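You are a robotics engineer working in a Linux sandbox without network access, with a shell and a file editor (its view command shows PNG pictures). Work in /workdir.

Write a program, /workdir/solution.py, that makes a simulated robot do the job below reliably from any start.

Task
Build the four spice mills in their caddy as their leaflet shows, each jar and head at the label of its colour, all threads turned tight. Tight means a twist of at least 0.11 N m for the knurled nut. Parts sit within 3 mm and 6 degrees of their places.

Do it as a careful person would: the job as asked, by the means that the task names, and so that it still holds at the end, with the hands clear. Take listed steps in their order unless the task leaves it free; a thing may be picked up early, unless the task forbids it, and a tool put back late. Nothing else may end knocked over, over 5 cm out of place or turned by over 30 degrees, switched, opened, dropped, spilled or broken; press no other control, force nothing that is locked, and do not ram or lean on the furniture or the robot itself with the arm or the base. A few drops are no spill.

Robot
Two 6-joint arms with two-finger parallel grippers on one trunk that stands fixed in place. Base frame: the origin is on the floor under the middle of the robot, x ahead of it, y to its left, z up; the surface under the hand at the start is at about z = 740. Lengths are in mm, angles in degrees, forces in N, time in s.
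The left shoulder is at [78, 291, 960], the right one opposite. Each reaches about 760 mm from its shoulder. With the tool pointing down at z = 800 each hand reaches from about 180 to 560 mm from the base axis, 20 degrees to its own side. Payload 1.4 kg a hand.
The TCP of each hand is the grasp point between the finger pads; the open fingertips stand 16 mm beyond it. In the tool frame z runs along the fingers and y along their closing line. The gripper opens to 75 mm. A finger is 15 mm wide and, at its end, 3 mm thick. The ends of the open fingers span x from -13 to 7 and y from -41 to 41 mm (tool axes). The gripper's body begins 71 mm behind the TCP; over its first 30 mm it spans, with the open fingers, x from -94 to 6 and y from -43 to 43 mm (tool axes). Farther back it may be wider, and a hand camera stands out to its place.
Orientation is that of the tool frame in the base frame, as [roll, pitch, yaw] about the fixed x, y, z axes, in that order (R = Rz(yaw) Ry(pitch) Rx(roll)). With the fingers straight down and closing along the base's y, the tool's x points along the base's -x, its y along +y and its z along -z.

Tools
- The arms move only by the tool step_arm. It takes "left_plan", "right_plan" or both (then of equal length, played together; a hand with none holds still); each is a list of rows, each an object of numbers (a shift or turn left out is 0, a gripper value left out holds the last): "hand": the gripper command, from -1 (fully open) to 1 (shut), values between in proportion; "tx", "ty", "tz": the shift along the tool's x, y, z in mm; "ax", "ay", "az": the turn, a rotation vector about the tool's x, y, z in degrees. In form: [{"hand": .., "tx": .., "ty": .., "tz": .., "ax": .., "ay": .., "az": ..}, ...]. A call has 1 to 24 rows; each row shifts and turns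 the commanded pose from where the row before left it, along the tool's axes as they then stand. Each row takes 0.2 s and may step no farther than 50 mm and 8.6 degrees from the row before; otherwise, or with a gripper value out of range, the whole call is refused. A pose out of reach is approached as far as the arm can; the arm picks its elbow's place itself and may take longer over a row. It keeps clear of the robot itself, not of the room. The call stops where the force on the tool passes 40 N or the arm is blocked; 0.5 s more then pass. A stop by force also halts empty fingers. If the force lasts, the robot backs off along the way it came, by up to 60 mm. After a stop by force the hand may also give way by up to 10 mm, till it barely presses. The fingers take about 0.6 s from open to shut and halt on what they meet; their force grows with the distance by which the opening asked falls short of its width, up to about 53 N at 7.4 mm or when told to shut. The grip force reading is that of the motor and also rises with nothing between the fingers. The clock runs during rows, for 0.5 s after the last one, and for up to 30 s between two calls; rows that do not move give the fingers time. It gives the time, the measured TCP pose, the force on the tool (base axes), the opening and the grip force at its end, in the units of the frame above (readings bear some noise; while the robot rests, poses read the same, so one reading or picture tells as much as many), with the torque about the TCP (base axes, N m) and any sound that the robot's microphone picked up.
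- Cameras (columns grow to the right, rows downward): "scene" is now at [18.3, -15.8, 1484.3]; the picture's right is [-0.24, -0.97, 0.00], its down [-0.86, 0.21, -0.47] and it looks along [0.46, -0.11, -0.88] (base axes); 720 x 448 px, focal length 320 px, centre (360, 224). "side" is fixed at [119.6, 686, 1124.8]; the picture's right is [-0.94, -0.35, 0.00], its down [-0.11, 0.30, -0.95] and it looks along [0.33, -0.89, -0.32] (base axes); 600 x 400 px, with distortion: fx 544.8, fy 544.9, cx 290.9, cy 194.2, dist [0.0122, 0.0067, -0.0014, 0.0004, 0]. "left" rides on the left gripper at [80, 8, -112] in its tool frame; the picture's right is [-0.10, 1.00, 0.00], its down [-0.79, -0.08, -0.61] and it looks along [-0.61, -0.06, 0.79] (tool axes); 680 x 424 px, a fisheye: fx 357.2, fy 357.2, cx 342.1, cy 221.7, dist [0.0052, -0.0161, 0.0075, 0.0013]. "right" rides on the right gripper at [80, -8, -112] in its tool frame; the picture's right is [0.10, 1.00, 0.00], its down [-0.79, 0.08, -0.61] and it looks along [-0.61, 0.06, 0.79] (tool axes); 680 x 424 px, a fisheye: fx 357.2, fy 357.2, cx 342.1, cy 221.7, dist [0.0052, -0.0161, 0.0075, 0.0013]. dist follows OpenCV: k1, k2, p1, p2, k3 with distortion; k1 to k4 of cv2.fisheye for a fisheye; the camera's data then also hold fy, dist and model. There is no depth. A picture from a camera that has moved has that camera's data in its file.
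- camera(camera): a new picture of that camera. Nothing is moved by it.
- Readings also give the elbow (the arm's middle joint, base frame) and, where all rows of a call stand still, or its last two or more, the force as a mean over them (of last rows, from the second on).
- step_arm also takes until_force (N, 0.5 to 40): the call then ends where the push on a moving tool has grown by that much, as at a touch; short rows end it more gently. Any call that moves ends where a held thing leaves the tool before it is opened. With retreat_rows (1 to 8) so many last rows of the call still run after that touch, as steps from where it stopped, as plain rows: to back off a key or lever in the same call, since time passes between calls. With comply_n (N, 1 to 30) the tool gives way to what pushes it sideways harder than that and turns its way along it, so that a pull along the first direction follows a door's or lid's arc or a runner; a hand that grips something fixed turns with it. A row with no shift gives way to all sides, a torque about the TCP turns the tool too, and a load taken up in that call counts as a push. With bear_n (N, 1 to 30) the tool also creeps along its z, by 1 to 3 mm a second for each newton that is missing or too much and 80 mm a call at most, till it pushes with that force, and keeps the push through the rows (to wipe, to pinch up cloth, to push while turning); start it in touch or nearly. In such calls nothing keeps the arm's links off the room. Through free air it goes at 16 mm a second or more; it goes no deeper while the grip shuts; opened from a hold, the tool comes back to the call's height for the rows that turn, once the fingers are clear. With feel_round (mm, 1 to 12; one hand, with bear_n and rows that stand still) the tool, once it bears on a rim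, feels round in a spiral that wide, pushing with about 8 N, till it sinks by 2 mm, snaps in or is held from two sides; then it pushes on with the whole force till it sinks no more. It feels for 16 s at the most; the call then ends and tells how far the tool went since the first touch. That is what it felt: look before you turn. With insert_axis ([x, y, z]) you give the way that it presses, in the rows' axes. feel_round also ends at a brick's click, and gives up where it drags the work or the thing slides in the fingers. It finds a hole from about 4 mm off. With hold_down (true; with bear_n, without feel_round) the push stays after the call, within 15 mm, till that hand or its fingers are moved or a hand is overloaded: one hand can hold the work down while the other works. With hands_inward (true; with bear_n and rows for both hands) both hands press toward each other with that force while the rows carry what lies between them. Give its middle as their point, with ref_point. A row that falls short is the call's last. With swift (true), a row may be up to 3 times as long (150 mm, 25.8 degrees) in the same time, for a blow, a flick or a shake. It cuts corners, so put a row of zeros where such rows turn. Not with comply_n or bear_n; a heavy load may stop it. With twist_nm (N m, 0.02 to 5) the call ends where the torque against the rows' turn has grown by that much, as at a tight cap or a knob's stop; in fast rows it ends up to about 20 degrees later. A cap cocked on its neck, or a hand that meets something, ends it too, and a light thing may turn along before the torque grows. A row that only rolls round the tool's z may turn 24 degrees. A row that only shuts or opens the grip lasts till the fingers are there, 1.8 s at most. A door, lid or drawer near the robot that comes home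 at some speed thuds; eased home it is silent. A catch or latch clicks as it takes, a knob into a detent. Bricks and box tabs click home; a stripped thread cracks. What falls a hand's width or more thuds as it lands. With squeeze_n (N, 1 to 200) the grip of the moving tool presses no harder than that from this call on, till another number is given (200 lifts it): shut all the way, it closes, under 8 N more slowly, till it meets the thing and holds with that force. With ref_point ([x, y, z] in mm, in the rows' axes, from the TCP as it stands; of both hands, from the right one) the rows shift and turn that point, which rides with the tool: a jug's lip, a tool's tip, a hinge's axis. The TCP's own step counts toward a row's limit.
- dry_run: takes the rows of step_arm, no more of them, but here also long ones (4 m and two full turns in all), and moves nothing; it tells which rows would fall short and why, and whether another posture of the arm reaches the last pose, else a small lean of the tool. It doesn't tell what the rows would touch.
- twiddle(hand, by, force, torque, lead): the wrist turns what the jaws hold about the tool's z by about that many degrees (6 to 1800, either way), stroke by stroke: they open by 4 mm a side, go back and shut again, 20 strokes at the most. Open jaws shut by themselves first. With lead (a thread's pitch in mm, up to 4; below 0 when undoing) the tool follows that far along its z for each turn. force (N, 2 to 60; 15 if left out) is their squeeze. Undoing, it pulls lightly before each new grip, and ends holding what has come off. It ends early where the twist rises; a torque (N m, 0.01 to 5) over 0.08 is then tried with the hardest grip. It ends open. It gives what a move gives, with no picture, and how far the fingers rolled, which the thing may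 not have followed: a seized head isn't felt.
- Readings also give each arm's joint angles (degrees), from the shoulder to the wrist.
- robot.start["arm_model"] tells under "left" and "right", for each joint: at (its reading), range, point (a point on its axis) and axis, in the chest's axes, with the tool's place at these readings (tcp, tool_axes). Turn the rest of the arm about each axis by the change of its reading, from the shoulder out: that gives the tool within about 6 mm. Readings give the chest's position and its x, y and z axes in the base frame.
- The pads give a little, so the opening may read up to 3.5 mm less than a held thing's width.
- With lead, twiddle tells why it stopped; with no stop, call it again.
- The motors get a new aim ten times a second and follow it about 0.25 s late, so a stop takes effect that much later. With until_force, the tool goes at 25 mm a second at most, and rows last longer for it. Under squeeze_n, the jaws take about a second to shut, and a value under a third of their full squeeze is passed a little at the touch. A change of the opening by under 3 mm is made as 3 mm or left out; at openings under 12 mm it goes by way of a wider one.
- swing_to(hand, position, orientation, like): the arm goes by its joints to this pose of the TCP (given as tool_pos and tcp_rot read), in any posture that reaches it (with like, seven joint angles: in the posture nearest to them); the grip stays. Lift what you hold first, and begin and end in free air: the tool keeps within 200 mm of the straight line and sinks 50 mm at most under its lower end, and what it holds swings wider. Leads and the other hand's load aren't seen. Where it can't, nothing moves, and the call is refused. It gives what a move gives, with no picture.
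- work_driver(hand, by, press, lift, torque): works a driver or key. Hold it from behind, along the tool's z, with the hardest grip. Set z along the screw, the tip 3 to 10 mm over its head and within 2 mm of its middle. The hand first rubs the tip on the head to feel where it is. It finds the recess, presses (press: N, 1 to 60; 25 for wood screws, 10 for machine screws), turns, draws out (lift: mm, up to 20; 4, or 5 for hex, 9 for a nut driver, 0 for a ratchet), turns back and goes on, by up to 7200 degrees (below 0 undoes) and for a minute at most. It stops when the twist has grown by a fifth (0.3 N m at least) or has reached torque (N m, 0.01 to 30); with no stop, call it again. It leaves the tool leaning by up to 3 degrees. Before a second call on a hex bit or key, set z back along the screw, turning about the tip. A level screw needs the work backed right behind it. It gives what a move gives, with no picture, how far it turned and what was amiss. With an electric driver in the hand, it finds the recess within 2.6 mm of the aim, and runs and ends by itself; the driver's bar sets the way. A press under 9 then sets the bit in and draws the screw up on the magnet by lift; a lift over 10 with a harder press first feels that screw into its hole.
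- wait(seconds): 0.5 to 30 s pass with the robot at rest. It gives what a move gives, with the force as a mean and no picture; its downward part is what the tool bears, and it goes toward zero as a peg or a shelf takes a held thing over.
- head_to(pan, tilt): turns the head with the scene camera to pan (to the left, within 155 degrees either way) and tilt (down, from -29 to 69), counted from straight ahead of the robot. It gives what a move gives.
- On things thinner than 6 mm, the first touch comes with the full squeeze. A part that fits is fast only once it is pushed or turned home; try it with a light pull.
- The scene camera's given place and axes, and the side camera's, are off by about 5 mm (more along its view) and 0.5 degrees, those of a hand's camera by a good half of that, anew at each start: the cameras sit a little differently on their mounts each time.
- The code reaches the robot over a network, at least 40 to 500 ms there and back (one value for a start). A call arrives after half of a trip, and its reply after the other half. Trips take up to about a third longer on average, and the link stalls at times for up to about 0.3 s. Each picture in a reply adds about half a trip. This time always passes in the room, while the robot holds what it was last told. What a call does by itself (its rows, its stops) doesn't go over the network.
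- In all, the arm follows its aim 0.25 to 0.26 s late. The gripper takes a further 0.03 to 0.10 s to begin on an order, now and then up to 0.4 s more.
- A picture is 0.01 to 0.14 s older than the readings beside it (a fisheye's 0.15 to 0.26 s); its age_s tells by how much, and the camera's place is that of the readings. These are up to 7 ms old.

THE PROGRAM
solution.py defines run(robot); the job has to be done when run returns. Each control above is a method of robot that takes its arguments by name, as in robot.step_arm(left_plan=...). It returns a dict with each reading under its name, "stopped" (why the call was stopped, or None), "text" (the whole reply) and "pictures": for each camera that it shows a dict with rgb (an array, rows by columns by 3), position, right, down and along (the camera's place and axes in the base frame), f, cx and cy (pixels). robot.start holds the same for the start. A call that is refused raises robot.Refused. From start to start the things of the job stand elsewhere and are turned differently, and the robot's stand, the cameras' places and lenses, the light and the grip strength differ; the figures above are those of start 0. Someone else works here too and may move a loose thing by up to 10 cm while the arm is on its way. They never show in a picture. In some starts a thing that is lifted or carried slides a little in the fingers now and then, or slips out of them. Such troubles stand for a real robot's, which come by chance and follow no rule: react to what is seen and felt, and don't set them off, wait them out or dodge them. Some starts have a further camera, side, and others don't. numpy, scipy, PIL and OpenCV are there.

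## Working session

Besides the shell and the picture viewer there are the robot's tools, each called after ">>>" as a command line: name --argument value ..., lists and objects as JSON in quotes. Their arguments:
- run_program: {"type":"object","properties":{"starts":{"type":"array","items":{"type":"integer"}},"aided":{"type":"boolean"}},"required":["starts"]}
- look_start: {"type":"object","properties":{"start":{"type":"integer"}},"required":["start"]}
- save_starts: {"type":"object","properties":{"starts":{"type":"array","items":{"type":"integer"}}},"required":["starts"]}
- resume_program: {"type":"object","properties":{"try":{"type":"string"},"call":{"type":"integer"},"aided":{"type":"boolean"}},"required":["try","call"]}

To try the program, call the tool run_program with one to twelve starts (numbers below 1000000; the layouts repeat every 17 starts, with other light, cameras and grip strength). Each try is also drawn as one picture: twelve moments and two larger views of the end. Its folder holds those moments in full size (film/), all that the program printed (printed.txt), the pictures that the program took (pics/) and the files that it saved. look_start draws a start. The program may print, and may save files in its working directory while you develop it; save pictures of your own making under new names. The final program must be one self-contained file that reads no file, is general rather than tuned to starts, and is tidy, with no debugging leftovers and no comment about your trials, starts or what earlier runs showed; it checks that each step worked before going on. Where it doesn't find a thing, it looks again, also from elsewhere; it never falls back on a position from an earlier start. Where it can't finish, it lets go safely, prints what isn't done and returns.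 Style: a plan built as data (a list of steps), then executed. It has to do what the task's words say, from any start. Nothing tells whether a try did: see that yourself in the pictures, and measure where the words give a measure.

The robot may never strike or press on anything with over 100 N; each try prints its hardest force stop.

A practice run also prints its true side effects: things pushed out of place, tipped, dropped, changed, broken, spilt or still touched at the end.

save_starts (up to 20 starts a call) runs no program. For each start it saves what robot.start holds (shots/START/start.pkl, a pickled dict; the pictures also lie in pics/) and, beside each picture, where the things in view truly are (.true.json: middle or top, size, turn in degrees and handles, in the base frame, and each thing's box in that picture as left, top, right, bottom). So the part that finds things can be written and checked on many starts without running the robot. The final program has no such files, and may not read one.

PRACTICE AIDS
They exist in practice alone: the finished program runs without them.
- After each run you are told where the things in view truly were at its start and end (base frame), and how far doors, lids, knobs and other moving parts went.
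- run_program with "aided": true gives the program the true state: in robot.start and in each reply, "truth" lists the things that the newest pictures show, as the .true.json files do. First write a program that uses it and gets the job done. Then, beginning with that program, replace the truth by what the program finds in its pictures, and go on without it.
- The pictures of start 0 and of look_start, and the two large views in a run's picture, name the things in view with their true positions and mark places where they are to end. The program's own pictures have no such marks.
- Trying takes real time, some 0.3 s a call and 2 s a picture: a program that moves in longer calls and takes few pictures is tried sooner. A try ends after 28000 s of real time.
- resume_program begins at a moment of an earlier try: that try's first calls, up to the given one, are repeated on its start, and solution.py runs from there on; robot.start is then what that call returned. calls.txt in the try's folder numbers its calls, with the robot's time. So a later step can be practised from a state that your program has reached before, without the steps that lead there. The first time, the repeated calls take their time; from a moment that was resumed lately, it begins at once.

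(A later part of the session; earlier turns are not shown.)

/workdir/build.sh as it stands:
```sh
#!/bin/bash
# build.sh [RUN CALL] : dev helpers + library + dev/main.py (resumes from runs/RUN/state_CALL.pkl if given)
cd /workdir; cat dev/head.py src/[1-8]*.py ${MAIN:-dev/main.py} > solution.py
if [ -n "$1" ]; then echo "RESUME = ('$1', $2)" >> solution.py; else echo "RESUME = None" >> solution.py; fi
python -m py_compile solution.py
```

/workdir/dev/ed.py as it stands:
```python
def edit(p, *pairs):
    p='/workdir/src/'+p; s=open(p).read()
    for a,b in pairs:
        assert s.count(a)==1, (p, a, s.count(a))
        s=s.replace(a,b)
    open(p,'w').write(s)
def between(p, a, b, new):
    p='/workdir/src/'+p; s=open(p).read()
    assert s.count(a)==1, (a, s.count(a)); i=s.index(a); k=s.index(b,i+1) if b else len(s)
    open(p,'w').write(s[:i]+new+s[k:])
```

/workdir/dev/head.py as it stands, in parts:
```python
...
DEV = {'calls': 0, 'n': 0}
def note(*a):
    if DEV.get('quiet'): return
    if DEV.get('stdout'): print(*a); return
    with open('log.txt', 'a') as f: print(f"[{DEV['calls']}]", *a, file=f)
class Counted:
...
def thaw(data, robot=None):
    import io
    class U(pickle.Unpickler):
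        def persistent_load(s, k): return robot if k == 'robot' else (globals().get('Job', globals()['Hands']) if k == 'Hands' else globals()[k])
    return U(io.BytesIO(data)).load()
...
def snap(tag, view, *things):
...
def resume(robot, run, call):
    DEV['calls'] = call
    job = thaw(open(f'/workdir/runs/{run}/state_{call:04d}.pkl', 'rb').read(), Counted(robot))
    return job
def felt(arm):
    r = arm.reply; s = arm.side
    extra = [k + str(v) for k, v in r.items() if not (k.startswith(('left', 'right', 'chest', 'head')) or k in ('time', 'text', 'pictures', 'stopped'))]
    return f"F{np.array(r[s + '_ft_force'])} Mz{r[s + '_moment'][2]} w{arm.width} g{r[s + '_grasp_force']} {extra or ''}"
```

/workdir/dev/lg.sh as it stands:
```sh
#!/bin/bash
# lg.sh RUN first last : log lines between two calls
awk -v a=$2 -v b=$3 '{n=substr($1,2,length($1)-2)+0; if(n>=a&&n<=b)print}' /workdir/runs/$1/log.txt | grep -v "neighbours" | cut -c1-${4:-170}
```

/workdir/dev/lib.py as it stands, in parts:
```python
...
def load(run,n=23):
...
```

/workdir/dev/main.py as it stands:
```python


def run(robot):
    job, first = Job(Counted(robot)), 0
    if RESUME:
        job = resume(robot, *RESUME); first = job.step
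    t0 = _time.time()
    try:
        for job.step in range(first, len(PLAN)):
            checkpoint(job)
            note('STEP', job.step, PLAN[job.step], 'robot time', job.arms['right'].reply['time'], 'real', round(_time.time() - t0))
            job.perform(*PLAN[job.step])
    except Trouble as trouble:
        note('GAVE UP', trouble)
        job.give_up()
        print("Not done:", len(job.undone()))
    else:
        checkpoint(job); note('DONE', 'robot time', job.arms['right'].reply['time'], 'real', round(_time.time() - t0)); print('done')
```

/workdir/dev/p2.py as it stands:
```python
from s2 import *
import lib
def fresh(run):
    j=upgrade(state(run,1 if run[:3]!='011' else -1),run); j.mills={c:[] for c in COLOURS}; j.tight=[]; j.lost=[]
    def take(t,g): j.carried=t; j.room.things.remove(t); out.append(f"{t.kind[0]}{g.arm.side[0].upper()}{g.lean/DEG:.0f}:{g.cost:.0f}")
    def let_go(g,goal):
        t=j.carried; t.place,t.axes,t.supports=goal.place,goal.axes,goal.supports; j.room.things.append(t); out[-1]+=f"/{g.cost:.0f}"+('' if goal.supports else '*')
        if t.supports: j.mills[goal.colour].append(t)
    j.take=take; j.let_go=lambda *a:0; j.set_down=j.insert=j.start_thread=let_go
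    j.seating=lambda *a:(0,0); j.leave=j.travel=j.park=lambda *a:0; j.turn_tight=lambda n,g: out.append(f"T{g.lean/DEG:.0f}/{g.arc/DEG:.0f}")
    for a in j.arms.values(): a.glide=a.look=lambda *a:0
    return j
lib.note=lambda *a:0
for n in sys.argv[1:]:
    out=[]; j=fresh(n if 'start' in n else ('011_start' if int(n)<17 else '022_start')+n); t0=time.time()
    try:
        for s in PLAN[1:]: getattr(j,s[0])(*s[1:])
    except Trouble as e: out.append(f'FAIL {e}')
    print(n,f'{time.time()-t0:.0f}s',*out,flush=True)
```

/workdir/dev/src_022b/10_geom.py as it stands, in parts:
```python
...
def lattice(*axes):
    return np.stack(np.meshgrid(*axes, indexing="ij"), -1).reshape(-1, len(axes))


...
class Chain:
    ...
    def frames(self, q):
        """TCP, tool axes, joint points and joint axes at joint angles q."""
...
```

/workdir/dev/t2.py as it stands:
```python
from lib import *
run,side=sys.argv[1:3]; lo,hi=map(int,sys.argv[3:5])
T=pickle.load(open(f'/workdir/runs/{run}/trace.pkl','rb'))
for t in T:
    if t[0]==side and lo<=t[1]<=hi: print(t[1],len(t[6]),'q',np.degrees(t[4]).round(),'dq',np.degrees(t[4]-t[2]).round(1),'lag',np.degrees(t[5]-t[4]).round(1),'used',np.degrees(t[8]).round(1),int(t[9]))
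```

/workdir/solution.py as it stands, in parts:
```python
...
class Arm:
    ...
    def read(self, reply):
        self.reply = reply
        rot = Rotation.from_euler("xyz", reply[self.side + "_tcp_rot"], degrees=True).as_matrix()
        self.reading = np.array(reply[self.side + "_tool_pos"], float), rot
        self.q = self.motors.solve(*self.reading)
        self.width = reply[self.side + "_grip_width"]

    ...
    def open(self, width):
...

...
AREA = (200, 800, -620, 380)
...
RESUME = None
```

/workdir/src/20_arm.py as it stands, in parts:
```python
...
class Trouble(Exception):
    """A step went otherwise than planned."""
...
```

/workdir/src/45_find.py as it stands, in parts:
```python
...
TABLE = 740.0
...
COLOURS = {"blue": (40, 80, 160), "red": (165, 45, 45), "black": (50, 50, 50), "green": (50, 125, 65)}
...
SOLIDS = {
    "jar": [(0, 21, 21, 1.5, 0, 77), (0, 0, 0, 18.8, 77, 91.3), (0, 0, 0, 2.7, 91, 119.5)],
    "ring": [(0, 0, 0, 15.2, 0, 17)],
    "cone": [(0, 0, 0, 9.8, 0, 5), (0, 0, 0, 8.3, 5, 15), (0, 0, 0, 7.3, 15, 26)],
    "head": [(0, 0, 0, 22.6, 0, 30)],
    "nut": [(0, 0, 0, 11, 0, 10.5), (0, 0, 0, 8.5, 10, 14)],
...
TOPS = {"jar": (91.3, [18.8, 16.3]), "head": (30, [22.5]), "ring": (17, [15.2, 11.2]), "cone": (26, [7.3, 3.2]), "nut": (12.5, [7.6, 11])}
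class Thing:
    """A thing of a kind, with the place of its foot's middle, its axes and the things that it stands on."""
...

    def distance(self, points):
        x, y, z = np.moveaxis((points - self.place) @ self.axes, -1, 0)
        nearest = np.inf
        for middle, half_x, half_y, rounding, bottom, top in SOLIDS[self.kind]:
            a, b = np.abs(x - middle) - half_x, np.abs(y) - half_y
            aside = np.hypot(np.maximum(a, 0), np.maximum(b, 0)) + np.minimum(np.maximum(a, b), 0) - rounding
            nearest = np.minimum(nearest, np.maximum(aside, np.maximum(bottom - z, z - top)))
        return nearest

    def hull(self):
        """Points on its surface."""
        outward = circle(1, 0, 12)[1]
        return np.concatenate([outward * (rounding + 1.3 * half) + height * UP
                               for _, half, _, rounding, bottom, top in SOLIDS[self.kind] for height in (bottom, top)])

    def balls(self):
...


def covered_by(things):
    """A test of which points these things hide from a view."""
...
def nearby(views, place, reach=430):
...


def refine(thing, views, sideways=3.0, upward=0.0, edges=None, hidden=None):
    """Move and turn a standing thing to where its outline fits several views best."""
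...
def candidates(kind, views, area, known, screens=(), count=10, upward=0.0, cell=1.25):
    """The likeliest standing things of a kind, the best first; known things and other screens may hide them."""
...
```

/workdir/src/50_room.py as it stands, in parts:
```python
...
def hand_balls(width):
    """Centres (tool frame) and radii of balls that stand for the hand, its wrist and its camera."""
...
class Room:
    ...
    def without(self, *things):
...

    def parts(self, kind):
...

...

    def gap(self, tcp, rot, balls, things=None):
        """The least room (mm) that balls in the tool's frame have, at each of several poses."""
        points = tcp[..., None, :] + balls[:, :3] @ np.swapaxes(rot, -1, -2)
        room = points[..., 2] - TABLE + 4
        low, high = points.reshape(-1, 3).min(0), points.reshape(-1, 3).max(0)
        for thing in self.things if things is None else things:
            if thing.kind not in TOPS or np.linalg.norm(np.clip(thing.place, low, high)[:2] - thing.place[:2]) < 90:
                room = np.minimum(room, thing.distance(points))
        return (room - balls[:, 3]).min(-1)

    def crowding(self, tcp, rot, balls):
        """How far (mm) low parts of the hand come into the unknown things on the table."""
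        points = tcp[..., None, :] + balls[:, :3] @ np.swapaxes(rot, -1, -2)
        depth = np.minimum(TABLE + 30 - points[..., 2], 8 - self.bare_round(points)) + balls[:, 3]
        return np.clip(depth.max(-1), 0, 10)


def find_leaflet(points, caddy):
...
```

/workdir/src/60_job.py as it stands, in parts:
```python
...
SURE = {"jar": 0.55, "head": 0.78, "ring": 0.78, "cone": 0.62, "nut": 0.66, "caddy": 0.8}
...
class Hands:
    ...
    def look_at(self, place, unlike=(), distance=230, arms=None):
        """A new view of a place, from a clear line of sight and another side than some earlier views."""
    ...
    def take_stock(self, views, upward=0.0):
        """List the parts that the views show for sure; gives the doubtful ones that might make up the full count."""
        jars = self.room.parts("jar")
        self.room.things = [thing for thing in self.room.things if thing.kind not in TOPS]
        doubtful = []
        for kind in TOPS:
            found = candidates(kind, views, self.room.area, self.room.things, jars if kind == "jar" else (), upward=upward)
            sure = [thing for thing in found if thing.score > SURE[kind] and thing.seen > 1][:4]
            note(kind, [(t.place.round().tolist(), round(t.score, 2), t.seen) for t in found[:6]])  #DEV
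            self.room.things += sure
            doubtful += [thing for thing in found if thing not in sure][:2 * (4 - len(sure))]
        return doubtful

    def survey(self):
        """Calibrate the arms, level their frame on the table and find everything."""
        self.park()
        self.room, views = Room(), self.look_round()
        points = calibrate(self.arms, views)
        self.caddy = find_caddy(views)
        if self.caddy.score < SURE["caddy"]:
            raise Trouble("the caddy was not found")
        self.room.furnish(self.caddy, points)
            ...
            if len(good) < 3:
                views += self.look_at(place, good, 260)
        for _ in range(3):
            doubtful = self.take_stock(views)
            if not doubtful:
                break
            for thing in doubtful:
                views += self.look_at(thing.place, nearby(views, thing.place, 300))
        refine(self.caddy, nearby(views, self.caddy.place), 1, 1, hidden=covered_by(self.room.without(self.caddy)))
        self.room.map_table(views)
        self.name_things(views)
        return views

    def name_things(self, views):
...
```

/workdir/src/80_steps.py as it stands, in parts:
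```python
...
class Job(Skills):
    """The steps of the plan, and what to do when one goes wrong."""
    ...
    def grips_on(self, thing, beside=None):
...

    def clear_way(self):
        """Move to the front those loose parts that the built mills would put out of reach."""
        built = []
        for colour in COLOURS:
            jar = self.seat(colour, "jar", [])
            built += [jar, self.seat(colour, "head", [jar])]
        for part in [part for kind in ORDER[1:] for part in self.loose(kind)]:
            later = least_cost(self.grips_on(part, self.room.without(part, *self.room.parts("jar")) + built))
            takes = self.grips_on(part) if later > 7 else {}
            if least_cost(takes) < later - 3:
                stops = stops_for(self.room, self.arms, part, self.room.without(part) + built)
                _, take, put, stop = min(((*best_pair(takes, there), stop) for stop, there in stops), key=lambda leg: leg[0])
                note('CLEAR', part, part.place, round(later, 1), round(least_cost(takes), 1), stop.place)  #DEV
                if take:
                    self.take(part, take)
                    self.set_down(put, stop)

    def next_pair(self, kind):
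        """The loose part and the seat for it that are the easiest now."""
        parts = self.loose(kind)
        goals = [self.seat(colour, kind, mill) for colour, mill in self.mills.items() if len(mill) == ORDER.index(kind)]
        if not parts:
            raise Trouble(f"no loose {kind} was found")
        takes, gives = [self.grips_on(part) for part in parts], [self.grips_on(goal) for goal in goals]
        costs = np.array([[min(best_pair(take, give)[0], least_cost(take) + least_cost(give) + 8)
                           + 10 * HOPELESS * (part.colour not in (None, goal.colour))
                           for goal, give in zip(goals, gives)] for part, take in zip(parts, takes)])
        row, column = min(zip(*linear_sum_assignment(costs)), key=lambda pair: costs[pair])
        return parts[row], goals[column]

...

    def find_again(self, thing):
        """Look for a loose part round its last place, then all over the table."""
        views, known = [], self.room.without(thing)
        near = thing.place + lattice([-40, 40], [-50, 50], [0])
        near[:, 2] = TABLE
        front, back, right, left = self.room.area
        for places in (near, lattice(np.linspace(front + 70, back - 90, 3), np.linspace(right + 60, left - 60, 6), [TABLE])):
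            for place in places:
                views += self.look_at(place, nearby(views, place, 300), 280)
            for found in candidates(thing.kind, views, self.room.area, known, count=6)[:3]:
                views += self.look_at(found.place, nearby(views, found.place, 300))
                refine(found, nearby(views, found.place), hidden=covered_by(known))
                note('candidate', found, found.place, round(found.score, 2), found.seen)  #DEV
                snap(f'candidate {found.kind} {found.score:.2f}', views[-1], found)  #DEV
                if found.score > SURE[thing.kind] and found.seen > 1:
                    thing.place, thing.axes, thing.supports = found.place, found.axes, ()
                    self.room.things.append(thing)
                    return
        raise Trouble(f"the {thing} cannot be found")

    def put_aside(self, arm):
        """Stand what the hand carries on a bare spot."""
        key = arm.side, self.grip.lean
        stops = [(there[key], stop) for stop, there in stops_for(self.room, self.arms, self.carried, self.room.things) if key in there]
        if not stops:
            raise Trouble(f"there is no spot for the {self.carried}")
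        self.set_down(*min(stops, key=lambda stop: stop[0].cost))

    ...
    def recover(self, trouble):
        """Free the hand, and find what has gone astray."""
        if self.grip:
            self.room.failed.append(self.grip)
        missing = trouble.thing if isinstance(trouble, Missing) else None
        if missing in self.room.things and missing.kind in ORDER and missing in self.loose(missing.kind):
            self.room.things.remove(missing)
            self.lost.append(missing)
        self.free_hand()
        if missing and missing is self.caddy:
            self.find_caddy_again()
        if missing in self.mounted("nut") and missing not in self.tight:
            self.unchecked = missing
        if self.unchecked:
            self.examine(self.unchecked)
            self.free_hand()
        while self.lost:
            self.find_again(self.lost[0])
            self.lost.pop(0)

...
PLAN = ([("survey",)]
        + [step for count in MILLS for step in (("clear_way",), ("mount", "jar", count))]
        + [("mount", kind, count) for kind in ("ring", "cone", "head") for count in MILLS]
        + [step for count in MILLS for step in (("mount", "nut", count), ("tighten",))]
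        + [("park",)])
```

```bash
cat /tmp/a.txt /tmp/b.txt
```

```text
24 181s jR10:0/0 jL20:0/0 jL35:1/2 jL55:9/4 rR10:0/0 rR15:0/0 rR20:0/0 rL20:0/0 cR10:0/0 cR10:0/0 cL20:0/0 cR25:3/0 hR10:0/0 hR10:0/0 hR20:1/0 hR10:3/0 nR10:1/1 T10/180 nR10:1/1 T10/180 nR20:2/2 T20/127 nR5:7/1 T10/180
22 196s rR25:1/0* jR10:0/0 jR10:0/0 jR10:0/0 jL25:0/0* jR5:0/0 rR15:0/0 rR20:0/0 rR10:0/0 rL25:0/0 cR10:0/0 cR10:0/0 cR25:0/0 cL30:1/1 hR10:0/0 hR10:0/0 hR10:0/0 hR10:2/0 nR10:1/1 T10/180 nR10:1/1 T10/180 nR10:1/1 T10/180 nR-5:7/1 T10/180
7 165s jR10:0/0 jL20:0/0 jL35:1/2 jL55:14/4 rR15:0/0 rR10:0/0 rR10:0/0 rL20:0/0 cR10:0/0 cR10:0/0 cL20:0/0 cR20:5/0 hR10:0/0 hR10:0/0 hR10:2/0 hR20:2/0 nR10:1/1 T10/180 nR10:1/1 T10/180 nR15:1/1 T10/180 FAIL no loose nut was found
3 123s jR15:0/0 jR30:1/1 jR40:2/2 jL20:0/0* jR20:0/1 rR20:0/0 rR25:0/0 rL40:3/1 rR45:4/2 cR20:0/0 cR20:0/0 cR25:0/0 cR30:1/1 hR20:0/0 hR25:1/0 hR20:1/0 hR50:6/3 nR20:2/3 T25/120 nR25:2/3 T25/113 nR25:2/4 T30/97 nR35:3/5 T35/82
10 119s jR15:0/0 jR30:1/1 jR30:1/1 jL55:4/3* jR20:0/1 rR20:0/0 rR25:0/0 rR20:2/0 rL40:2/1 cR20:0/0 cR20:0/0 cR25:0/0 cL40:1/1 hR20:0/0 hR20:0/0 hR25:1/0 hR30:1/1 nR20:2/3 T20/90 nR20:2/4 T25/105 nR25:2/4 T30/97 nR35:3/5 T35/75
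11 206s cR30:1/1* jR10:0/0 jL20:0/0 jL35:1/2 jL10:0/0* jR10:0/0 rR15:0/0 rR25:0/0 rR10:1/0 rL25:1/0 cR15:0/0 cR10:0/0 cR25:0/0 cL25:0/0 hR10:0/0 hR15:0/0 hR25:1/0 hR30:1/1 nR10:1/1 T10/150 nR20:2/2 T20/135 nR25:2/4 T25/90 nL25:2/4 T25/75
```

```bash
kill -- -$(cat /tmp/bash_jobs.1000/5039778770e0/pid); cd /workdir/dev; cat > pr.py <<'EOF'
import sys; sys.argv=['x']
from p2 import *
import cProfile,pstats,p2
p2.out=[]; j=fresh('022_start24')
def go():
    for s in PLAN[1:3]+PLAN[9:10]: getattr(j,s[0])(*s[1:]) if s[1:]!=('ring',1) else j.next_pair('jar')
cProfile.run('go()','/tmp/prof'); pstats.Stats('/tmp/prof').sort_stats('tottime').print_stats(8)
EOF
python pr.py | tail -18 | cut -c1-150
```

```text
Fri Jan  1 19:44:17 2027    /tmp/prof

         216086 function calls (216078 primitive calls) in 19.909 seconds

   Ordered by: internal time
   List reduced from 228 to 8 due to restriction <8>

   ncalls  tottime  percall  cumtime  percall filename:lineno(function)
     3179   17.077    0.005   17.179    0.005 /workdir/src/45_find.py:76(distance)
     1333    1.267    0.001    1.267    0.001 {method 'reduce' of 'numpy.ufunc' objects}
      228    0.997    0.004   19.530    0.086 /workdir/src/50_room.py:59(gap)
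      197    0.139    0.001    0.180    0.001 /workdir/src/10_geom.py:96(solve)
       70    0.039    0.001   19.898    0.284 /workdir/src/55_plan.py:58(grips_at)
```

```bash
cd /workdir/dev; python - <<'EOF'
from ed import *
between('50_room.py','    def gap(','    def crowding(','''    def gap(self, tcp, rot, balls, things=None):
        """The least room (mm) that balls in the tool's frame have, at each of several poses; exact up to 30 mm."""
        points = tcp[..., None, :] + balls[:, :3] @ np.swapaxes(rot, -1, -2)
        x, y, z = np.moveaxis(points, -1, 0).astype(np.float32, order="C")
        room, reach = z - TABLE + 4, (balls[:, 3] + 30).astype(np.float32)
        extent = (np.linalg.norm(balls[:, :3], axis=1) + reach).max()
        for thing in self.things if things is None else things:
            if thing.kind in TOPS:
                (a, b, c), size = thing.place.tolist(), reach + 30
                near = (np.abs(x - a) < size) & (np.abs(y - b) < size) & (z < c + SOLIDS[thing.kind][-1][5] + reach)
            else:
                near = thing.distance(tcp) < extent
            if near.any():
                room[near] = np.minimum(room[near], thing.distance(points[near]))
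        return (room - balls[:, 3]).min(-1)

''')
between('45_find.py','    def distance(','    def hull(','''    def distance(self, points):
        local = (points - self.place).reshape(-1, 3).astype(np.float32)
        x, y, z = self.axes.T.astype(np.float32) @ local.T
        nearest = np.inf
        for middle, half_x, half_y, rounding, bottom, top in SOLIDS[self.kind]:
            a, b = np.abs(x - middle) - half_x, np.abs(y) - half_y
            aside = np.sqrt(np.maximum(a, 0) ** 2 + np.maximum(b, 0) ** 2) + np.minimum(np.maximum(a, b), 0) - rounding
            nearest = np.minimum(nearest, np.maximum(aside, np.maximum(bottom - z, z - top)))
        return nearest.reshape(np.shape(points)[:-1])

''')
edit('80_steps.py',('if later > 7 else {}','if later > 5.5 else {}'),('< later - 3:','< later - 2.5:'))
EOF
python pr.py | tail -16 | head -12 | cut -c1-130
```

```text
         121057 function calls (121049 primitive calls) in 3.352 seconds

   Ordered by: internal time
   List reduced from 230 to 8 due to restriction <8>

   ncalls  tottime  percall  cumtime  percall filename:lineno(function)
      228    1.784    0.008    3.008    0.013 /workdir/src/50_room.py:59(gap)
     2799    0.982    0.000    1.101    0.000 /workdir/src/45_find.py:76(distance)
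     6795    0.175    0.000    0.175    0.000 {method 'astype' of 'numpy.ndarray' objects}
      197    0.129    0.001    0.165    0.001 /workdir/src/10_geom.py:96(solve)
     7546    0.052    0.000    0.052    0.000 {method 'reduce' of 'numpy.ufunc' objects}
       70    0.040    0.001    3.341    0.048 /workdir/src/55_plan.py:58(grips_at)
```

```bash
cd /workdir/dev; python - <<'EOF'
from ed import *
between('80_steps.py','    def find_again(','    def put_aside(','')
edit('80_steps.py',('self.find_again(self.lost[0])','self.search(self.lost[0])'),
('''        if not parts:
            raise Trouble(f"no loose {kind} was found")
''',''))
edit('60_job.py',('''    def survey(self):''','''    def search(self, thing):
        """Look for a loose part round its last place, then all over the table; gives the new views."""
        views, known = [], self.room.without(thing)
        front, back, right, left = self.room.area
        near = lattice(thing.place[0] + np.array([-40, 40]), thing.place[1] + np.array([-50, 50]), [TABLE])
        for places in (near, lattice(np.linspace(front + 70, back - 90, 3), np.linspace(right + 60, left - 60, 6), [TABLE])):
            for place in places:
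                views += self.look_at(place, nearby(views, place, 300), 280)
            for found in candidates(thing.kind, views, self.room.area, known, count=6)[:3]:
                views += self.look_at(found.place, nearby(views, found.place, 300))
                refine(found, nearby(views, found.place), hidden=covered_by(known))
                note('candidate', found, found.place, round(found.score, 2), found.seen)  #DEV
                snap(f'candidate {found.kind} {found.score:.2f}', views[-1], found)  #DEV
                if found.score > SURE[thing.kind] and found.seen > 1:
                    thing.place, thing.axes, thing.supports = found.place, found.axes, ()
                    self.room.things.append(thing)
                    return views
        raise Trouble(f"the {thing} cannot be found")

    def survey(self):'''),
('''        refine(self.caddy, nearby''','''        for kind in TOPS:
            while len(self.room.parts(kind)) < len(COLOURS):
                views += self.search(Thing(kind, self.caddy.place))
        refine(self.caddy, nearby'''),
('''        self.name_things(views)
        return views
''','''        self.name_things(views)
'''))
EOF
sed -i 's/^lib.note=lambda \*a:0/lib.note=lambda *a:0\nout=[]/' p2.py;  (python p2.py 24 22 5 0 1 2 19 20 > /tmp/a.txt 2>&1 &  python p2.py 3 10 11 13 16 21 23 25 > /tmp/b.txt 2>&1; wait; cat /tmp/a.txt /tmp/b.txt | sed -E 's/ [jrch][LR][0-9]+:[0-3]\/[0-3]\b( |$)/ /g; s/ [jrch][LR][0-9]+:[0-3]\/[0-3]\b( |$)/ /g')
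```

```text
24 31s jL55:9/4 rL20:0/0 cR25:3/0 hR10:3/0 nR10:1/1 T10/180 nR10:1/1 T10/180 nR20:2/2 T20/127 nR5:7/1 T10/180
22 30s rR25:1/0* jL25:0/0* rR10:0/0 cR25:0/0 hR10:0/0 nR10:1/1 T10/180 nR10:1/1 T10/180 nR10:1/1 T10/180 nR-5:7/1 T10/180
5 31s rR30:1/1* jL25:0/0* rR20:0/0 cR25:0/0 hR10:0/0 nR10:1/1 T10/180 nR10:1/1 T10/180 nR10:1/1 T10/180 nR0:5/1 T10/180
0 26s jL10:0/0* rR10:0/0 cR10:0/0 hR10:0/0 nR10:1/1 T10/180 nR10:1/1 T10/157 nR20:2/1 T5/180 nR5:4/1 T10/180
1 32s nR25:2/2* jL30:1/1* rR20:0/0 cR10:0/0 hR10:0/0 nR10:1/1 T10/180 nR10:1/1 T10/180 nR15:2/2 T15/150 nR5:4/1 T5/180
2 35s cL25:1/0* jL40:2/2 rR20:3/0 cL15:0/0 hR20:0/0 nR10:1/1 T10/180 nR5:2/1 T5/180 nL15:1/2 T15/120 nR35:5/4 T15/150
19 34s cL25:1/0* jL40:2/2 rR20:2/0 cL15:0/0 hR20:0/0 nR5:1/1 T5/180 nR10:1/1 T10/180 nR15:1/2 T15/150 nR40:4/5 T20/142
20 20s jL20:0/0* rL40:2/2 cR25:0/0 hR20:1/0 hR50:5/3 nR20:2/3 T25/113 nR25:2/3 T25/97 nR25:2/4 T30/97 nR35:3/5 T35/82
3 18s jL20:0/0* rL40:3/1 rR45:4/2 cR30:1/1 hR50:6/3 nR20:2/3 T25/120 nR25:2/3 T25/113 nR25:2/4 T30/97 nR35:3/5 T35/82
10 17s jL55:4/3* rR20:2/0 cR25:0/0 hR25:1/0 nR20:2/3 T20/90 nR20:2/4 T25/105 nR25:2/4 T30/97 nR35:3/5 T35/75
11 29s cR30:1/1* jL10:0/0* rR10:1/0 cR25:0/0 hR25:1/0 nR10:1/1 T10/150 nR20:2/2 T20/135 nR25:2/4 T25/90 nL25:2/4 T25/75
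13 39s cR25:0/0* nR30:2/2* jL10:0/0* rR10:0/0 cR10:0/0 hR5:0/0 nR10:1/1 T10/180 nR5:2/1 T5/180 nR5:2/1 T10/180 nR15:2/2 T15/127
Traceback (most recent call last):
  File "/workdir/dev/p2.py", line 18, in <module>
    for s in PLAN[1:]: getattr(j,s[0])(*s[1:])
                       ~~~~~~~~~~~~~~~^^^^^^^^
  File "/workdir/src/80_steps.py", line 81, in mount
    part, goal = self.next_pair(kind)
                 ~~~~~~~~~~~~~~^^^^^^
  File "/workdir/src/80_steps.py", line 55, in next_pair
    row, column = min(zip(*linear_sum_assignment(costs)), key=lambda pair: costs[pair])
                           ~~~~~~~~~~~~~~~~~~~~~^^^^^^^
ValueError: expected a matrix (2-D array), got a 1 array
```

```bash
cd /workdir/dev; python - <<'EOF'
from ed import *
edit('80_steps.py',('''        takes, gives = [self.grips_on(part)''','''        if not parts:
            raise Trouble(f"no loose {kind} is known")
        takes, gives = [self.grips_on(part)'''))
s=open('head.py').read()
s=s.replace('''Counted(robot))
    return job''','''Counted(robot))
    if run.startswith('022'):
        for a in job.arms.values(): a.friction, a.mass = np.ones(6), 0.0
        job.room.area = AREA
    return job''')
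open('head.py','w').write(s)
EOF
cd ..; grep "STEP 2[0-2]" runs/022_start21/log.txt; ./build.sh 022_start21 801; ls runs/022_start21/state_08*; python -m pyflakes solution.py 2>&1 | head
```

```text
[545] STEP 20 ('mount', 'head', 4) robot time 1174.0 real 1144
[660] STEP 21 ('mount', 'nut', 1) robot time 1369.9 real 1379
[693] STEP 22 ('tighten',) robot time 1492.1 real 1460
runs/022_start21/state_0802.pkl
runs/022_start21/state_0841.pkl
runs/022_start21/state_0865.pkl
python3.13: No module named pyflakes
```

```bash
cd /workdir; ./build.sh 022_start21 802; grep -n "^\[802\]" runs/022_start21/log.txt | cut -c1-160
```

```text
573:[802] STEP 23 ('mount', 'nut', 2) robot time 1735.3 real 1893
574:[802] CARRY nut [ 541.5  -286.25  740.  ] to green right lean 35 [(82, 85.0, 6.8), (105, 45.0, 2.7)] 180 
575:[802] TIGHT WAY -1.3 least 20.9 at 58 of 59
```

>>> resume_program --try "022_start21" --call 802

```text
start 21: the program crashed; ended at 1735 s after 0 calls; force stops 0; side effects: none; picture: runs/023_start21/film.png
truly, at the start (base frame, mm): sea salt mill jar middle [316.0, 284.0, 800.0], turned -82.0 degrees; grinding ring middle [385.0, 291.0, 748.0], turned -137.0 degrees; grinding cone middle [248.0, 294.0, 753.0], turned -148.0 degrees; blue mill head middle [478.0, -317.0, 755.0], turned 157.0 degrees; pink salt mill jar middle [436.0, 175.0, 800.0], turned -95.0 degrees; grinding ring middle [268.0, -96.0, 748.0], turned -115.0 degrees; grinding cone middle [236.0, 245.0, 753.0], turned 98.0 degrees; red mill head middle [307.0, -225.0, 755.0], turned -88.0 degrees; pepper mill jar middle [519.0, 289.0, 800.0], turned -60.0 degrees; grinding ring middle [288.0, -14.0, 748.0], turned 128.0 degrees; grinding cone middle [317.0,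 93.0, 753.0], turned -103.0 degrees; black mill head middle [285.0, -323.0, 755.0], turned 49.0 degrees; dill seed mill jar middle [297.0, 195.0, 800.0], turned -72.0 degrees; grinding ring middle [338.0, -105.0, 748.0], turned -84.0 degrees; grinding cone middle [335.0, -158.0, 753.0], turned 166.0 degrees; green mill head middle [390.0, -293.0, 755.0], turned -109.0 degrees
truly, at the end (base frame, mm): sea salt mill jar middle [425.0, 91.0, 812.0], turned -90.0 degrees; grinding ring middle [425.0, 12.0, 845.0], turned -77.0 degrees; grinding cone middle [425.0, 90.0, 850.0], turned -112.0 degrees; blue mill head middle [425.0, 91.0, 850.0], turned 158.0 degrees; pink salt mill jar middle [425.0, 13.0, 812.0], turned -90.0 degrees; grinding ring middle [425.0, 91.0, 845.0], turned -85.0 degrees; grinding cone middle [425.0, 13.0, 850.0], turned 136.0 degrees; red mill head middle [425.0, 12.0, 850.0], turned -73.0 degrees; pepper mill jar middle [425.0, -66.0, 812.0], turned -92.0 degrees; grinding ring middle [425.0, -66.0, 845.0], turned 108.0 degrees; grinding cone middle [424.0, -145.0, 850.0], turned -177.0 degrees; black mill head middle [425.0, -66.0, 850.0], turned 23.0 degrees; dill seed mill jar middle [424.0, -145.0, 812.0], turned 180.0 degrees; grinding ring middle [424.0, -145.0, 845.0], turned -107.0 degrees; grinding cone middle [426.0, -66.0, 850.0], turned 128.0 degrees; green mill head middle [425.0, -145.0, 850.0], turned -94.0 degrees
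Traceback (most recent call last):
  File "solution.py", line 1924, in run
    job, first = Job(Counted(robot)), 0
                 ~~~^^^^^^^^^^^^^^^^
  File "solution.py", line 1707, in __init__
    super().__init__(robot)
    ~~~~~~~~~~~~~~~~^^^^^^^
  File "solution.py", line 1391, in __init__
    super().__init__(robot)
    ~~~~~~~~~~~~~~~~^^^^^^^
  File "solution.py", line 1172, in __init__
    self.arms = {side: Arm(robot, side) for side in ("left", "right")}
                       ~~~^^^^^^^^^^^^^
  File "solution.py", line 296, in __init__
    camera = View(robot.start["pictures"][side])
                  ~~~~~~~~~~~~~~~~~~~~~~~^^^^^^
KeyError: 'left'
```

```bash
cd /workdir; python - <<'EOF'
s=open('dev/main.py').read()
s=s.replace('''    job, first = Job(Counted(robot)), 0
    if RESUME:
        job = resume(robot, *RESUME); first = job.step
''','''    job = resume(robot, *RESUME) if RESUME else Job(Counted(robot)); first = job.step if RESUME else 0
''')
open('dev/main.py','w').write(s)
EOF
./build.sh 022_start21 802
```

```text
(no output)
```

>>> resume_program --try "022_start21" --call 802

```text
start 21: the program ran to its end; ended at 2831 s after 521 calls; force stops 0; side effects: none; picture: runs/024_start21/film.png
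truly, at the start (base frame, mm): sea salt mill jar middle [316.0, 284.0, 800.0], turned -82.0 degrees; grinding ring middle [385.0, 291.0, 748.0], turned -137.0 degrees; grinding cone middle [248.0, 294.0, 753.0], turned -148.0 degrees; blue mill head middle [478.0, -317.0, 755.0], turned 157.0 degrees; pink salt mill jar middle [436.0, 175.0, 800.0], turned -95.0 degrees; grinding ring middle [268.0, -96.0, 748.0], turned -115.0 degrees; grinding cone middle [236.0, 245.0, 753.0], turned 98.0 degrees; red mill head middle [307.0, -225.0, 755.0], turned -88.0 degrees; pepper mill jar middle [519.0, 289.0, 800.0], turned -60.0 degrees; grinding ring middle [288.0, -14.0, 748.0], turned 128.0 degrees; grinding cone middle [317.0, 93.0, 753.0], turned -103.0 degrees; black mill head middle [285.0, -323.0, 755.0], turned 49.0 degrees; dill seed mill jar middle [297.0, 195.0, 800.0], turned -72.0 degrees; grinding ring middle [338.0, -105.0, 748.0], turned -84.0 degrees; grinding cone middle [335.0, -158.0, 753.0], turned 166.0 degrees; green mill head middle [390.0, -293.0, 755.0], turned -109.0 degrees
truly, at the end (base frame, mm): sea salt mill jar middle [425.0, 90.0, 812.0], turned -92.0 degrees; grinding ring middle [425.0, 12.0, 845.0], turned -77.0 degrees; blue mill head middle [425.0, 90.0, 850.0], turned 156.0 degrees; pink salt mill jar middle [425.0, 12.0, 812.0], turned -92.0 degrees; red mill head middle [425.0, 12.0, 850.0], turned -74.0 degrees; pepper mill jar middle [425.0, -66.0, 812.0], turned -91.0 degrees; grinding ring middle [425.0, -66.0, 845.0], turned 109.0 degrees; black mill head middle [425.0, -66.0, 850.0], turned 24.0 degrees; dill seed mill jar middle [425.0, -144.0, 812.0], turned 178.0 degrees; grinding cone middle [425.0, -66.0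, 850.0], turned 129.0 degrees; green mill head middle [425.0, -144.0, 850.0], turned -96.0 degrees; knurled nut middle [425.0, -144.0, 872.0], turned 11.0 degrees; knurled nut middle [425.0, -66.0, 872.0], turned 83.0 degrees; knurled nut middle [425.0, 90.0, 872.0], turned -170.0 degrees; knurled nut middle [425.0, 12.0, 872.0], turned -107.0 degrees; flat lid middle [280.0, 498.0, 765.0], turned -90.0 degrees
tighten: the left arm was stopped: stopped in row 5 (left hand): the held thing left the tool; the commanded pose is now the measured one
tighten: the left arm was stopped: stopped in row 6 (left hand): the held thing left the tool; the commanded pose is now the measured one
done
```

```bash
cd /workdir; grep -E "STEP|CARRY|TROUBLE|pull|nut offset|first turn|TIGHTEN|take miss|lower|ANCHOR|examined" runs/024_start21/log.txt | cut -c1-175; grep -c stroke runs/024_start21/log.txt
```

```text
[802] STEP 23 ('mount', 'nut', 2) robot time 1735.3 real 0
[802] CARRY nut [ 207.75 -310.5   740.  ] to green right lean -5 [(-75, 150.0, 9.5), (90, 45.0, 1.2)] 180 
[810] take miss [ 0.82 -1.09  0.5  -0.19  0.24 -1.18] F[-0.6  0.   1. ] Mz0.02 w38.0 g0.0 
[822] lower 4.5 (0, 0) [0.1  0.59 3.77] F[-0.1  0.7  1.3] Mz-0.02 w20.7 g26.8 
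[823] lower -2.5 (0, 0) [ 0.94  0.92 -0.73] F[-1.8  0.8  3.8] Mz-0.02 w20.7 g26.6 
[824] lower -4.5 (0, 0) [ 0.75  0.8  -0.84] F[-1.7 -0.8  4.1] Mz0.03 w20.7 g26.9 
[826] first turn [ 0.71 -0.04  5.37] F[1.4 0.4 1.8] Mz0.03 w20.7 g26.7 
[827] nut offset [0.18 0.03 4.84]
[830] pull 8 [-1.09 -1.13  5.12] moved [ 0.51 -0.23] if loose [ 2.6  -7.27] F[-0.1  0.3 -4.3] Mz-0.01 w20.7 g26.5 
[837] STEP 24 ('tighten',) robot time 1811.6 real 119
[837] TIGHTEN right lean 5 90 arc 180 0.6
[964] STEP 25 ('mount', 'nut', 3) robot time 2079.3 real 767
[964] CARRY nut [ 541.5  -286.25  740.  ] to red right lean 35 [(82, 85.0, 6.8), (120, 45.0, 4.0)] 165 
[971] take miss [-0.38  0.58 -0.73  0.05  0.08  0.03] F[-0.4  0.   1.2] Mz-0.01 w38.0 g0.0 
[982] lower 4.5 (0, 0) [ 0.05 -0.07  5.6 ] F[ 3.9  2.1 -0.2] Mz0.03 w20.7 g26.5 
[983] lower -2.5 (0, 0) [-1.52 -0.58 -0.98] F[3.5 1.5 2.5] Mz0.05 w20.7 g26.8 
[984] lower -4.5 (0, 0) [-1.77 -0.5  -1.17] F[4.3 1.5 2.4] Mz0.04 w20.7 g26.4 
[986] first turn [-1.29  0.12  4.01] F[-1.4 -3.  -0.1] Mz0.06 w20.7 g26.1 
[987] nut offset [0.05 0.04 4.31]
[991] pull 11 [-1.26  0.35  4.36] moved [0.05 0.04] if loose [ 2.05 -6.7 ] F[-0.8  0.8 -4.8] Mz-0.07 w20.7 g25.8 
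[998] STEP 26 ('tighten',) robot time 2142.5 real 911
[998] TIGHTEN right lean 10 90 arc 157 1.0
[1119] STEP 27 ('mount', 'nut', 4) robot time 2404.0 real 1520
[1119] CARRY nut [ 205.75 -252.5   740.  ] to blue right lean -15 [(15, 45.0, 7.0), (38, 45.0, 2.4)] 180 [ 260. -150.  740.]
[1124] take miss [ 1.15  0.47  0.47 -0.25  0.07 -0.18] F[0.4 0.1 0.8] Mz-0.02 w37.7 g0.0 
[1131] lower 4.5 (0, 0) [0.16 0.6  4.69] F[0.5 0.7 1.9] Mz0.04 w21.0 g26.7 
[1132] lower -1 (0, 0) [4.28 2.72 1.36] F[-0.7 -0.6  1.4] Mz-0.03 w21.0 g26.7 ['the right forearm leant on something, up to 5 N']
[1133] lower -3 (0, 0) [4.85 3.69 0.43] F[-1.  -1.2  1.2] Mz0.04 w21.0 g27.1 ['the right forearm leant on something, up to 4 N']
[1135] CARRY nut [ 260. -150.  740.] to blue left lean 10 [(-68, 45.0, 1.4), (45, 45.0, 0.7)] 180 
[1144] take miss [-0.46 -0.69  0.63 -0.03  0.06  0.5 ] F[ 1.9 -3.2 -1. ] Mz0.04 w39.2 g0.1 
[1154] lower 4.5 (0, 0) [-1.47  0.21  2.68] F[0.8 0.2 0.8] Mz-0.05 w21.1 g26.3 
[1155] lower 3 (0, 0) [-0.53 -0.26 -0.85] F[0.3 0.8 2. ] Mz0.04 w21.1 g26.5 
[1156] lower -2.5 (0, 0) [-0.08 -0.82 -1.25] F[-1.1  1.4  3.4] Mz-0.06 w21.1 g26.5 
[1157] lower -4.5 (0, 0) [ 0.03 -0.82 -1.35] F[0.3 1.5 5.3] Mz-0.04 w21.1 g27.2 
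[1159] first turn [-1.19 -2.1   3.81] F[-2.2  1.1 -0.5] Mz0.05 w21.1 g27.1 
[1160] nut offset [-0.82 -0.34  3.26]
[1163] pull 8 [-0.39  0.34  5.89] moved [ 0.35 -0.43] if loose [ 1.15 -8.52] F[-1.2  0.9 -5.6] Mz-0.03 w21.1 g26.7 
[1170] STEP 28 ('tighten',) robot time 2445.1 real 1713
[1170] TIGHTEN left lean 10 45 arc 180 0.7
[1286] TROUBLE the left arm was stopped: stopped in row 5 (left hand): the held thing left the tool; the commanded pose is now the measured one
[1288] TIGHTEN left lean 10 15 arc 150 1.1
[1301] TROUBLE the left arm was stopped: stopped in row 6 (left hand): the held thing left the tool; the commanded pose is now the measured one
[1303] TIGHTEN left lean 5 75 arc 180 1.4
[1321] STEP 29 ('park',) robot time 2445.1 real 2525
34
```

```bash
cd /workdir; dev/lg.sh 024_start21 1255 1321 230 | grep -v "^\(left\|right\|chest\|head\|time\|stopped\)" | grep -v spot; cd dev; python t2.py 024_start21 right 1125 1134 | cut -c1-180; python t2.py 024_start21 left 1280 1287 | cut -c1-180
```

```text
[1262] stroke 0.42 30 twists [0.04, 0.05, 0.06, 0.03, 0.02, 0.03] held [ 0.02 -0.    1.06] [-0.64 -1.45 -0.49] F[-2.1  0.3 -0.7] Mz0.03 w21.1 g26.0  F[-1.5  0.9  0.5] Mz0.03 w21.1 g25.9 
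[1266] seating nut [ 0.01 -0.02 -0.58] height -0.15 slant 0.1 score 1.0
[1274] stroke -0.15 30 twists [0.03, 0.02, 0.07, 0.05, 0.2, 0.18] held [ 1.29 -0.    2.13] [-0.51  0.2  -0.75] F[-2.7  1.3  0.9] Mz-0.02 w21.1 g26.0  F[-3.8  1.2  0.5] Mz0.18 w21.0 g28.4 
[1278] seating nut [ 0.   -0.02 -0.38] height -0.54 slant 0.0 score 1.0
[1285] STOP time: 2757.5
[1286] TROUBLE the left arm was stopped: stopped in row 5 (left hand): the held thing left the tool; the commanded pose is now the measured one
[1288] TIGHTEN left lean 10 15 arc 150 1.1
[1290] seating nut [-0.   -0.    0.36] height -0.17 slant 0.1 score 1.09
[1293] seating nut [-0.   -0.01 -0.02] height -0.19 slant 0.1 score 0.93
[1300] STOP time: 2783.0
[1301] TROUBLE the left arm was stopped: stopped in row 6 (left hand): the held thing left the tool; the commanded pose is now the measured one
[1303] TIGHTEN left lean 5 75 arc 180 1.4
[1306] seating nut [-0.05  0.01 -0.28] height -0.47 slant 0.1 score 1.35
[1309] seating nut [-0.03  0.    0.09] height -0.38 slant 0.1 score 1.31
[1316] stroke -0.38 30 twists [0.16, 0.2, 0.21, 0.24, 0.29] held [-0.14  0.    1.54] [-0.68  0.78 -0.16] F[ 1.  -0.3  6. ] Mz-0.03 w20.9 g27.7  F[ 2.2 -1.9 -0.4] Mz0.29 w21.0 g27.2 
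[1320] seating nut [-0.01 -0.    0.11] height -0.28 slant 0.1 score 1.33
[1321] STEP 29 ('park',) robot time 2445.1 real 2525
1126 8 q [ 17.  15. 135.  42.  89.   3.] dq [-0.7 -9.4 -2.7 11.7  0.5  0.4] lag [-0.2 -1.2 -0.9  1.4  1.   0.9] used [-0.4 -1.3 -1.   1.4  0.9  0.8] 1
1127 16 q [ 38.  32. 111.  51.  89.   0.] dq [ 20.8  16.3 -24.4   8.6   0.5  -2.9] lag [ 0.1  0.9  0.4 -1.1  0.7 -0.7] used [ 0.4  1.2  0.7 -1.3  0.9 -0.8] 0
1129 12 q [ 37.  37. 112.  44.  88.   1.] dq [-0.8  5.1  1.5 -7.4 -0.9  0.5] lag [-0.4  1.   0.9 -1.3 -0.6  0.6] used [-0.4  1.2  0.7 -1.3 -0.9  0.8] 0
1131 5 q [ 37.  37. 113.  43.  88.   1.] dq [-0.1  0.1  0.3 -0.7  0.1  0. ] lag [-0.6  1.6  0.6 -0.9 -0.7  0.6] used [-0.4  1.2  0.9 -1.3 -0.6  0.6] 0
1132 7 q [ 37.  37. 113.  42.  88.  -0.] dq [-0.1  0.2  0.  -1.3 -0.1 -0.6] lag [-0.5  2.2  0.5 -0.7 -0.7 -0.8] used [-0.6  1.4  0.6 -1.3 -0.7 -0.8] 0
1133 8 q [ 37.  37. 113.  41.  88.   1.] dq [-0.  -0.   0.1 -0.4 -0.   0.8] lag [-0.4  2.5  0.4 -0.2 -0.6  0.8] used [-0.5  1.2  0.5 -0.7 -0.7  0.8] 0
1280 5 q [28. 36. 78. 64. 99. 72.] dq [-0.   0.5  0.   0.  -0.  -0.9] lag [-0.4  1.4 -0.8  0.9  0.9 -0.6] used [-0.4  1.6 -0.8  0.9  0.9 -0.8] 0
1281 4 q [28. 36. 78. 64. 99. 73.] dq [-0.   0.  -0.3  0.3  0.1  1.3] lag [-0.4  1.4 -1.2  1.2  0.8  0.8] used [-0.4  1.4 -1.2  1.1  0.9  0.8] 0
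1283 6 q [29. 35. 79. 58. 97. 43.] dq [  0.5  -0.9   1.8  -6.7  -3.  -29.8] lag [ 0.7  1.6  0.8 -0.7 -1.1 -1.9] used [ 0.4  1.4  0.8 -1.2 -0.9 -0.8] 0
1284 6 q [29. 36. 78. 54. 92. 14.] dq [  0.9   0.4  -0.6  -3.2  -4.2 -29.1] lag [ 0.5  1.2 -0.8  0.  -1.3 -1.8] used [ 0.4  1.5 -1.3 -1.2 -0.9 -0.8] 0
```

View /workdir/runs/024_start21/film.png

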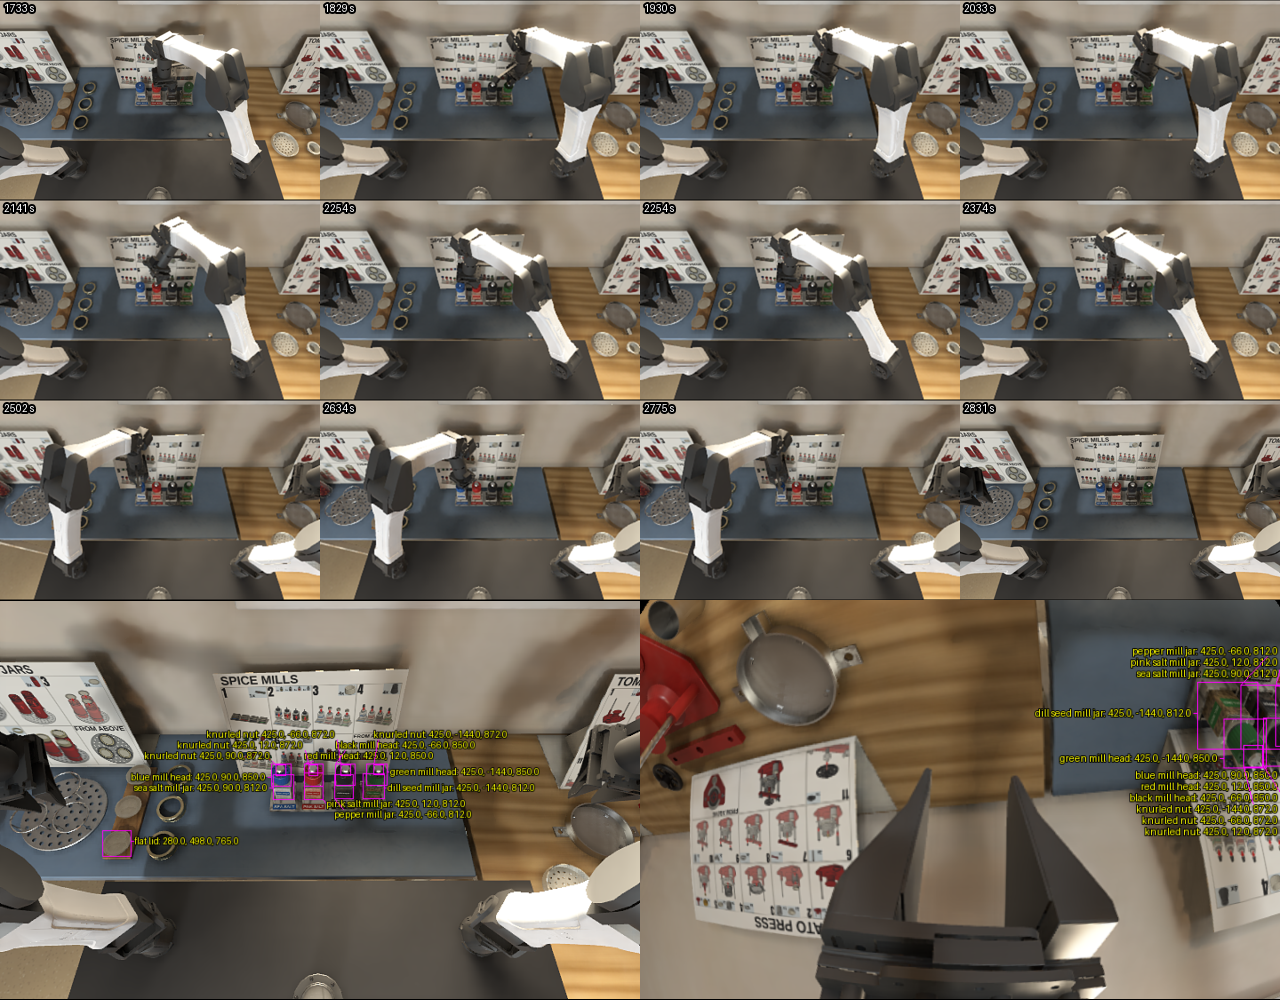

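```bash
cd /workdir/dev; cat > q2.py <<'EOF'
from s1 import *
j=thaw(open('/workdir/runs/024_start21/state_1119.pkl','rb').read()); a=j.arms['right']
T=[t for t in pickle.load(open('/workdir/runs/024_start21/trace.pkl','rb')) if t[1]==1133][0]
tcp,rot,P,A=a.chain.frames(T[4]+a.offsets); print('tcp',tcp,'\n',P,'\n',rot)
print('caddy',j.caddy.place)
B=hand_balls(21); W=tcp+B[:,:3]@rot.T
for t in j.room.things:
    d=t.distance(W)-B[:,3]; k=d.argmin()
    if d[k]<45: print(t,t.place,round(d[k],1),B[k])
EOF
python q2.py; grep -h "leant" ../runs/022_*/log.txt | sed -E 's/.*(\[.the.*)/\1/' | sort | uniq -c | sort -rn | head; grep -n -h "leant" ../runs/022_*/log.txt | cut -c1-60 | head -20
```

```text
tcp [ 266.61 -146.04  762.94] 
 [[  59.67 -299.86  916.  ]
 [  75.26 -287.91  957.1 ]
 [ 201.46 -192.65 1168.52]
 [ 344.31  -89.98  987.69]
 [ 362.74  -77.44  906.82]
 [ 325.12 -104.48  881.14]] 
 [[-0.78 -0.6  -0.18]
 [-0.58  0.8  -0.12]
 [ 0.22  0.01 -0.98]]
caddy [421.1  -31.45 740.47]
bench [ 15.   0. 872.] 33.5 [  84.    0. -118.   24.]
caddy [421.1  -31.45 740.47] 33.7 [-90.  -37.5 -62.    0. ]
black jar [416.3  -70.24 752.47] 23.4 [ -44.    0. -166.   48.]
green jar [ 416.06 -149.31  752.47] 20.1 [-92. -40. -68.   2.]
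ring [417.22 -69.97 837.47] 27.7 [ -44.    0. -166.   48.]
ring [ 415.49 -149.37  837.47] 34.1 [ -44.    0. -166.   48.]
cone [ 415.95 -149.37  837.47] 39.9 [ -44.    0. -166.   48.]
cone [417.53 -69.72 837.47] 33.5 [ -44.    0. -166.   48.]
black head [418.07 -70.55 835.47] 20.9 [ -44.    0. -166.   48.]
green head [ 416.75 -148.5   835.75] 27.4 [ -44.    0. -166.   48.]
nut [418.07 -70.55 865.24] 32.5 [ -44.    0. -166.   48.]
nut [ 416.75 -148.5   865.44] 39.0 [ -44.    0. -166.   48.]
      1 the right forearm leant on something, up to 44 N
      1 the right forearm leant on something, up to 43 N
677:the right forearm leant on something, up to 43 N
720:the right forearm leant on something, up to 44 N
```

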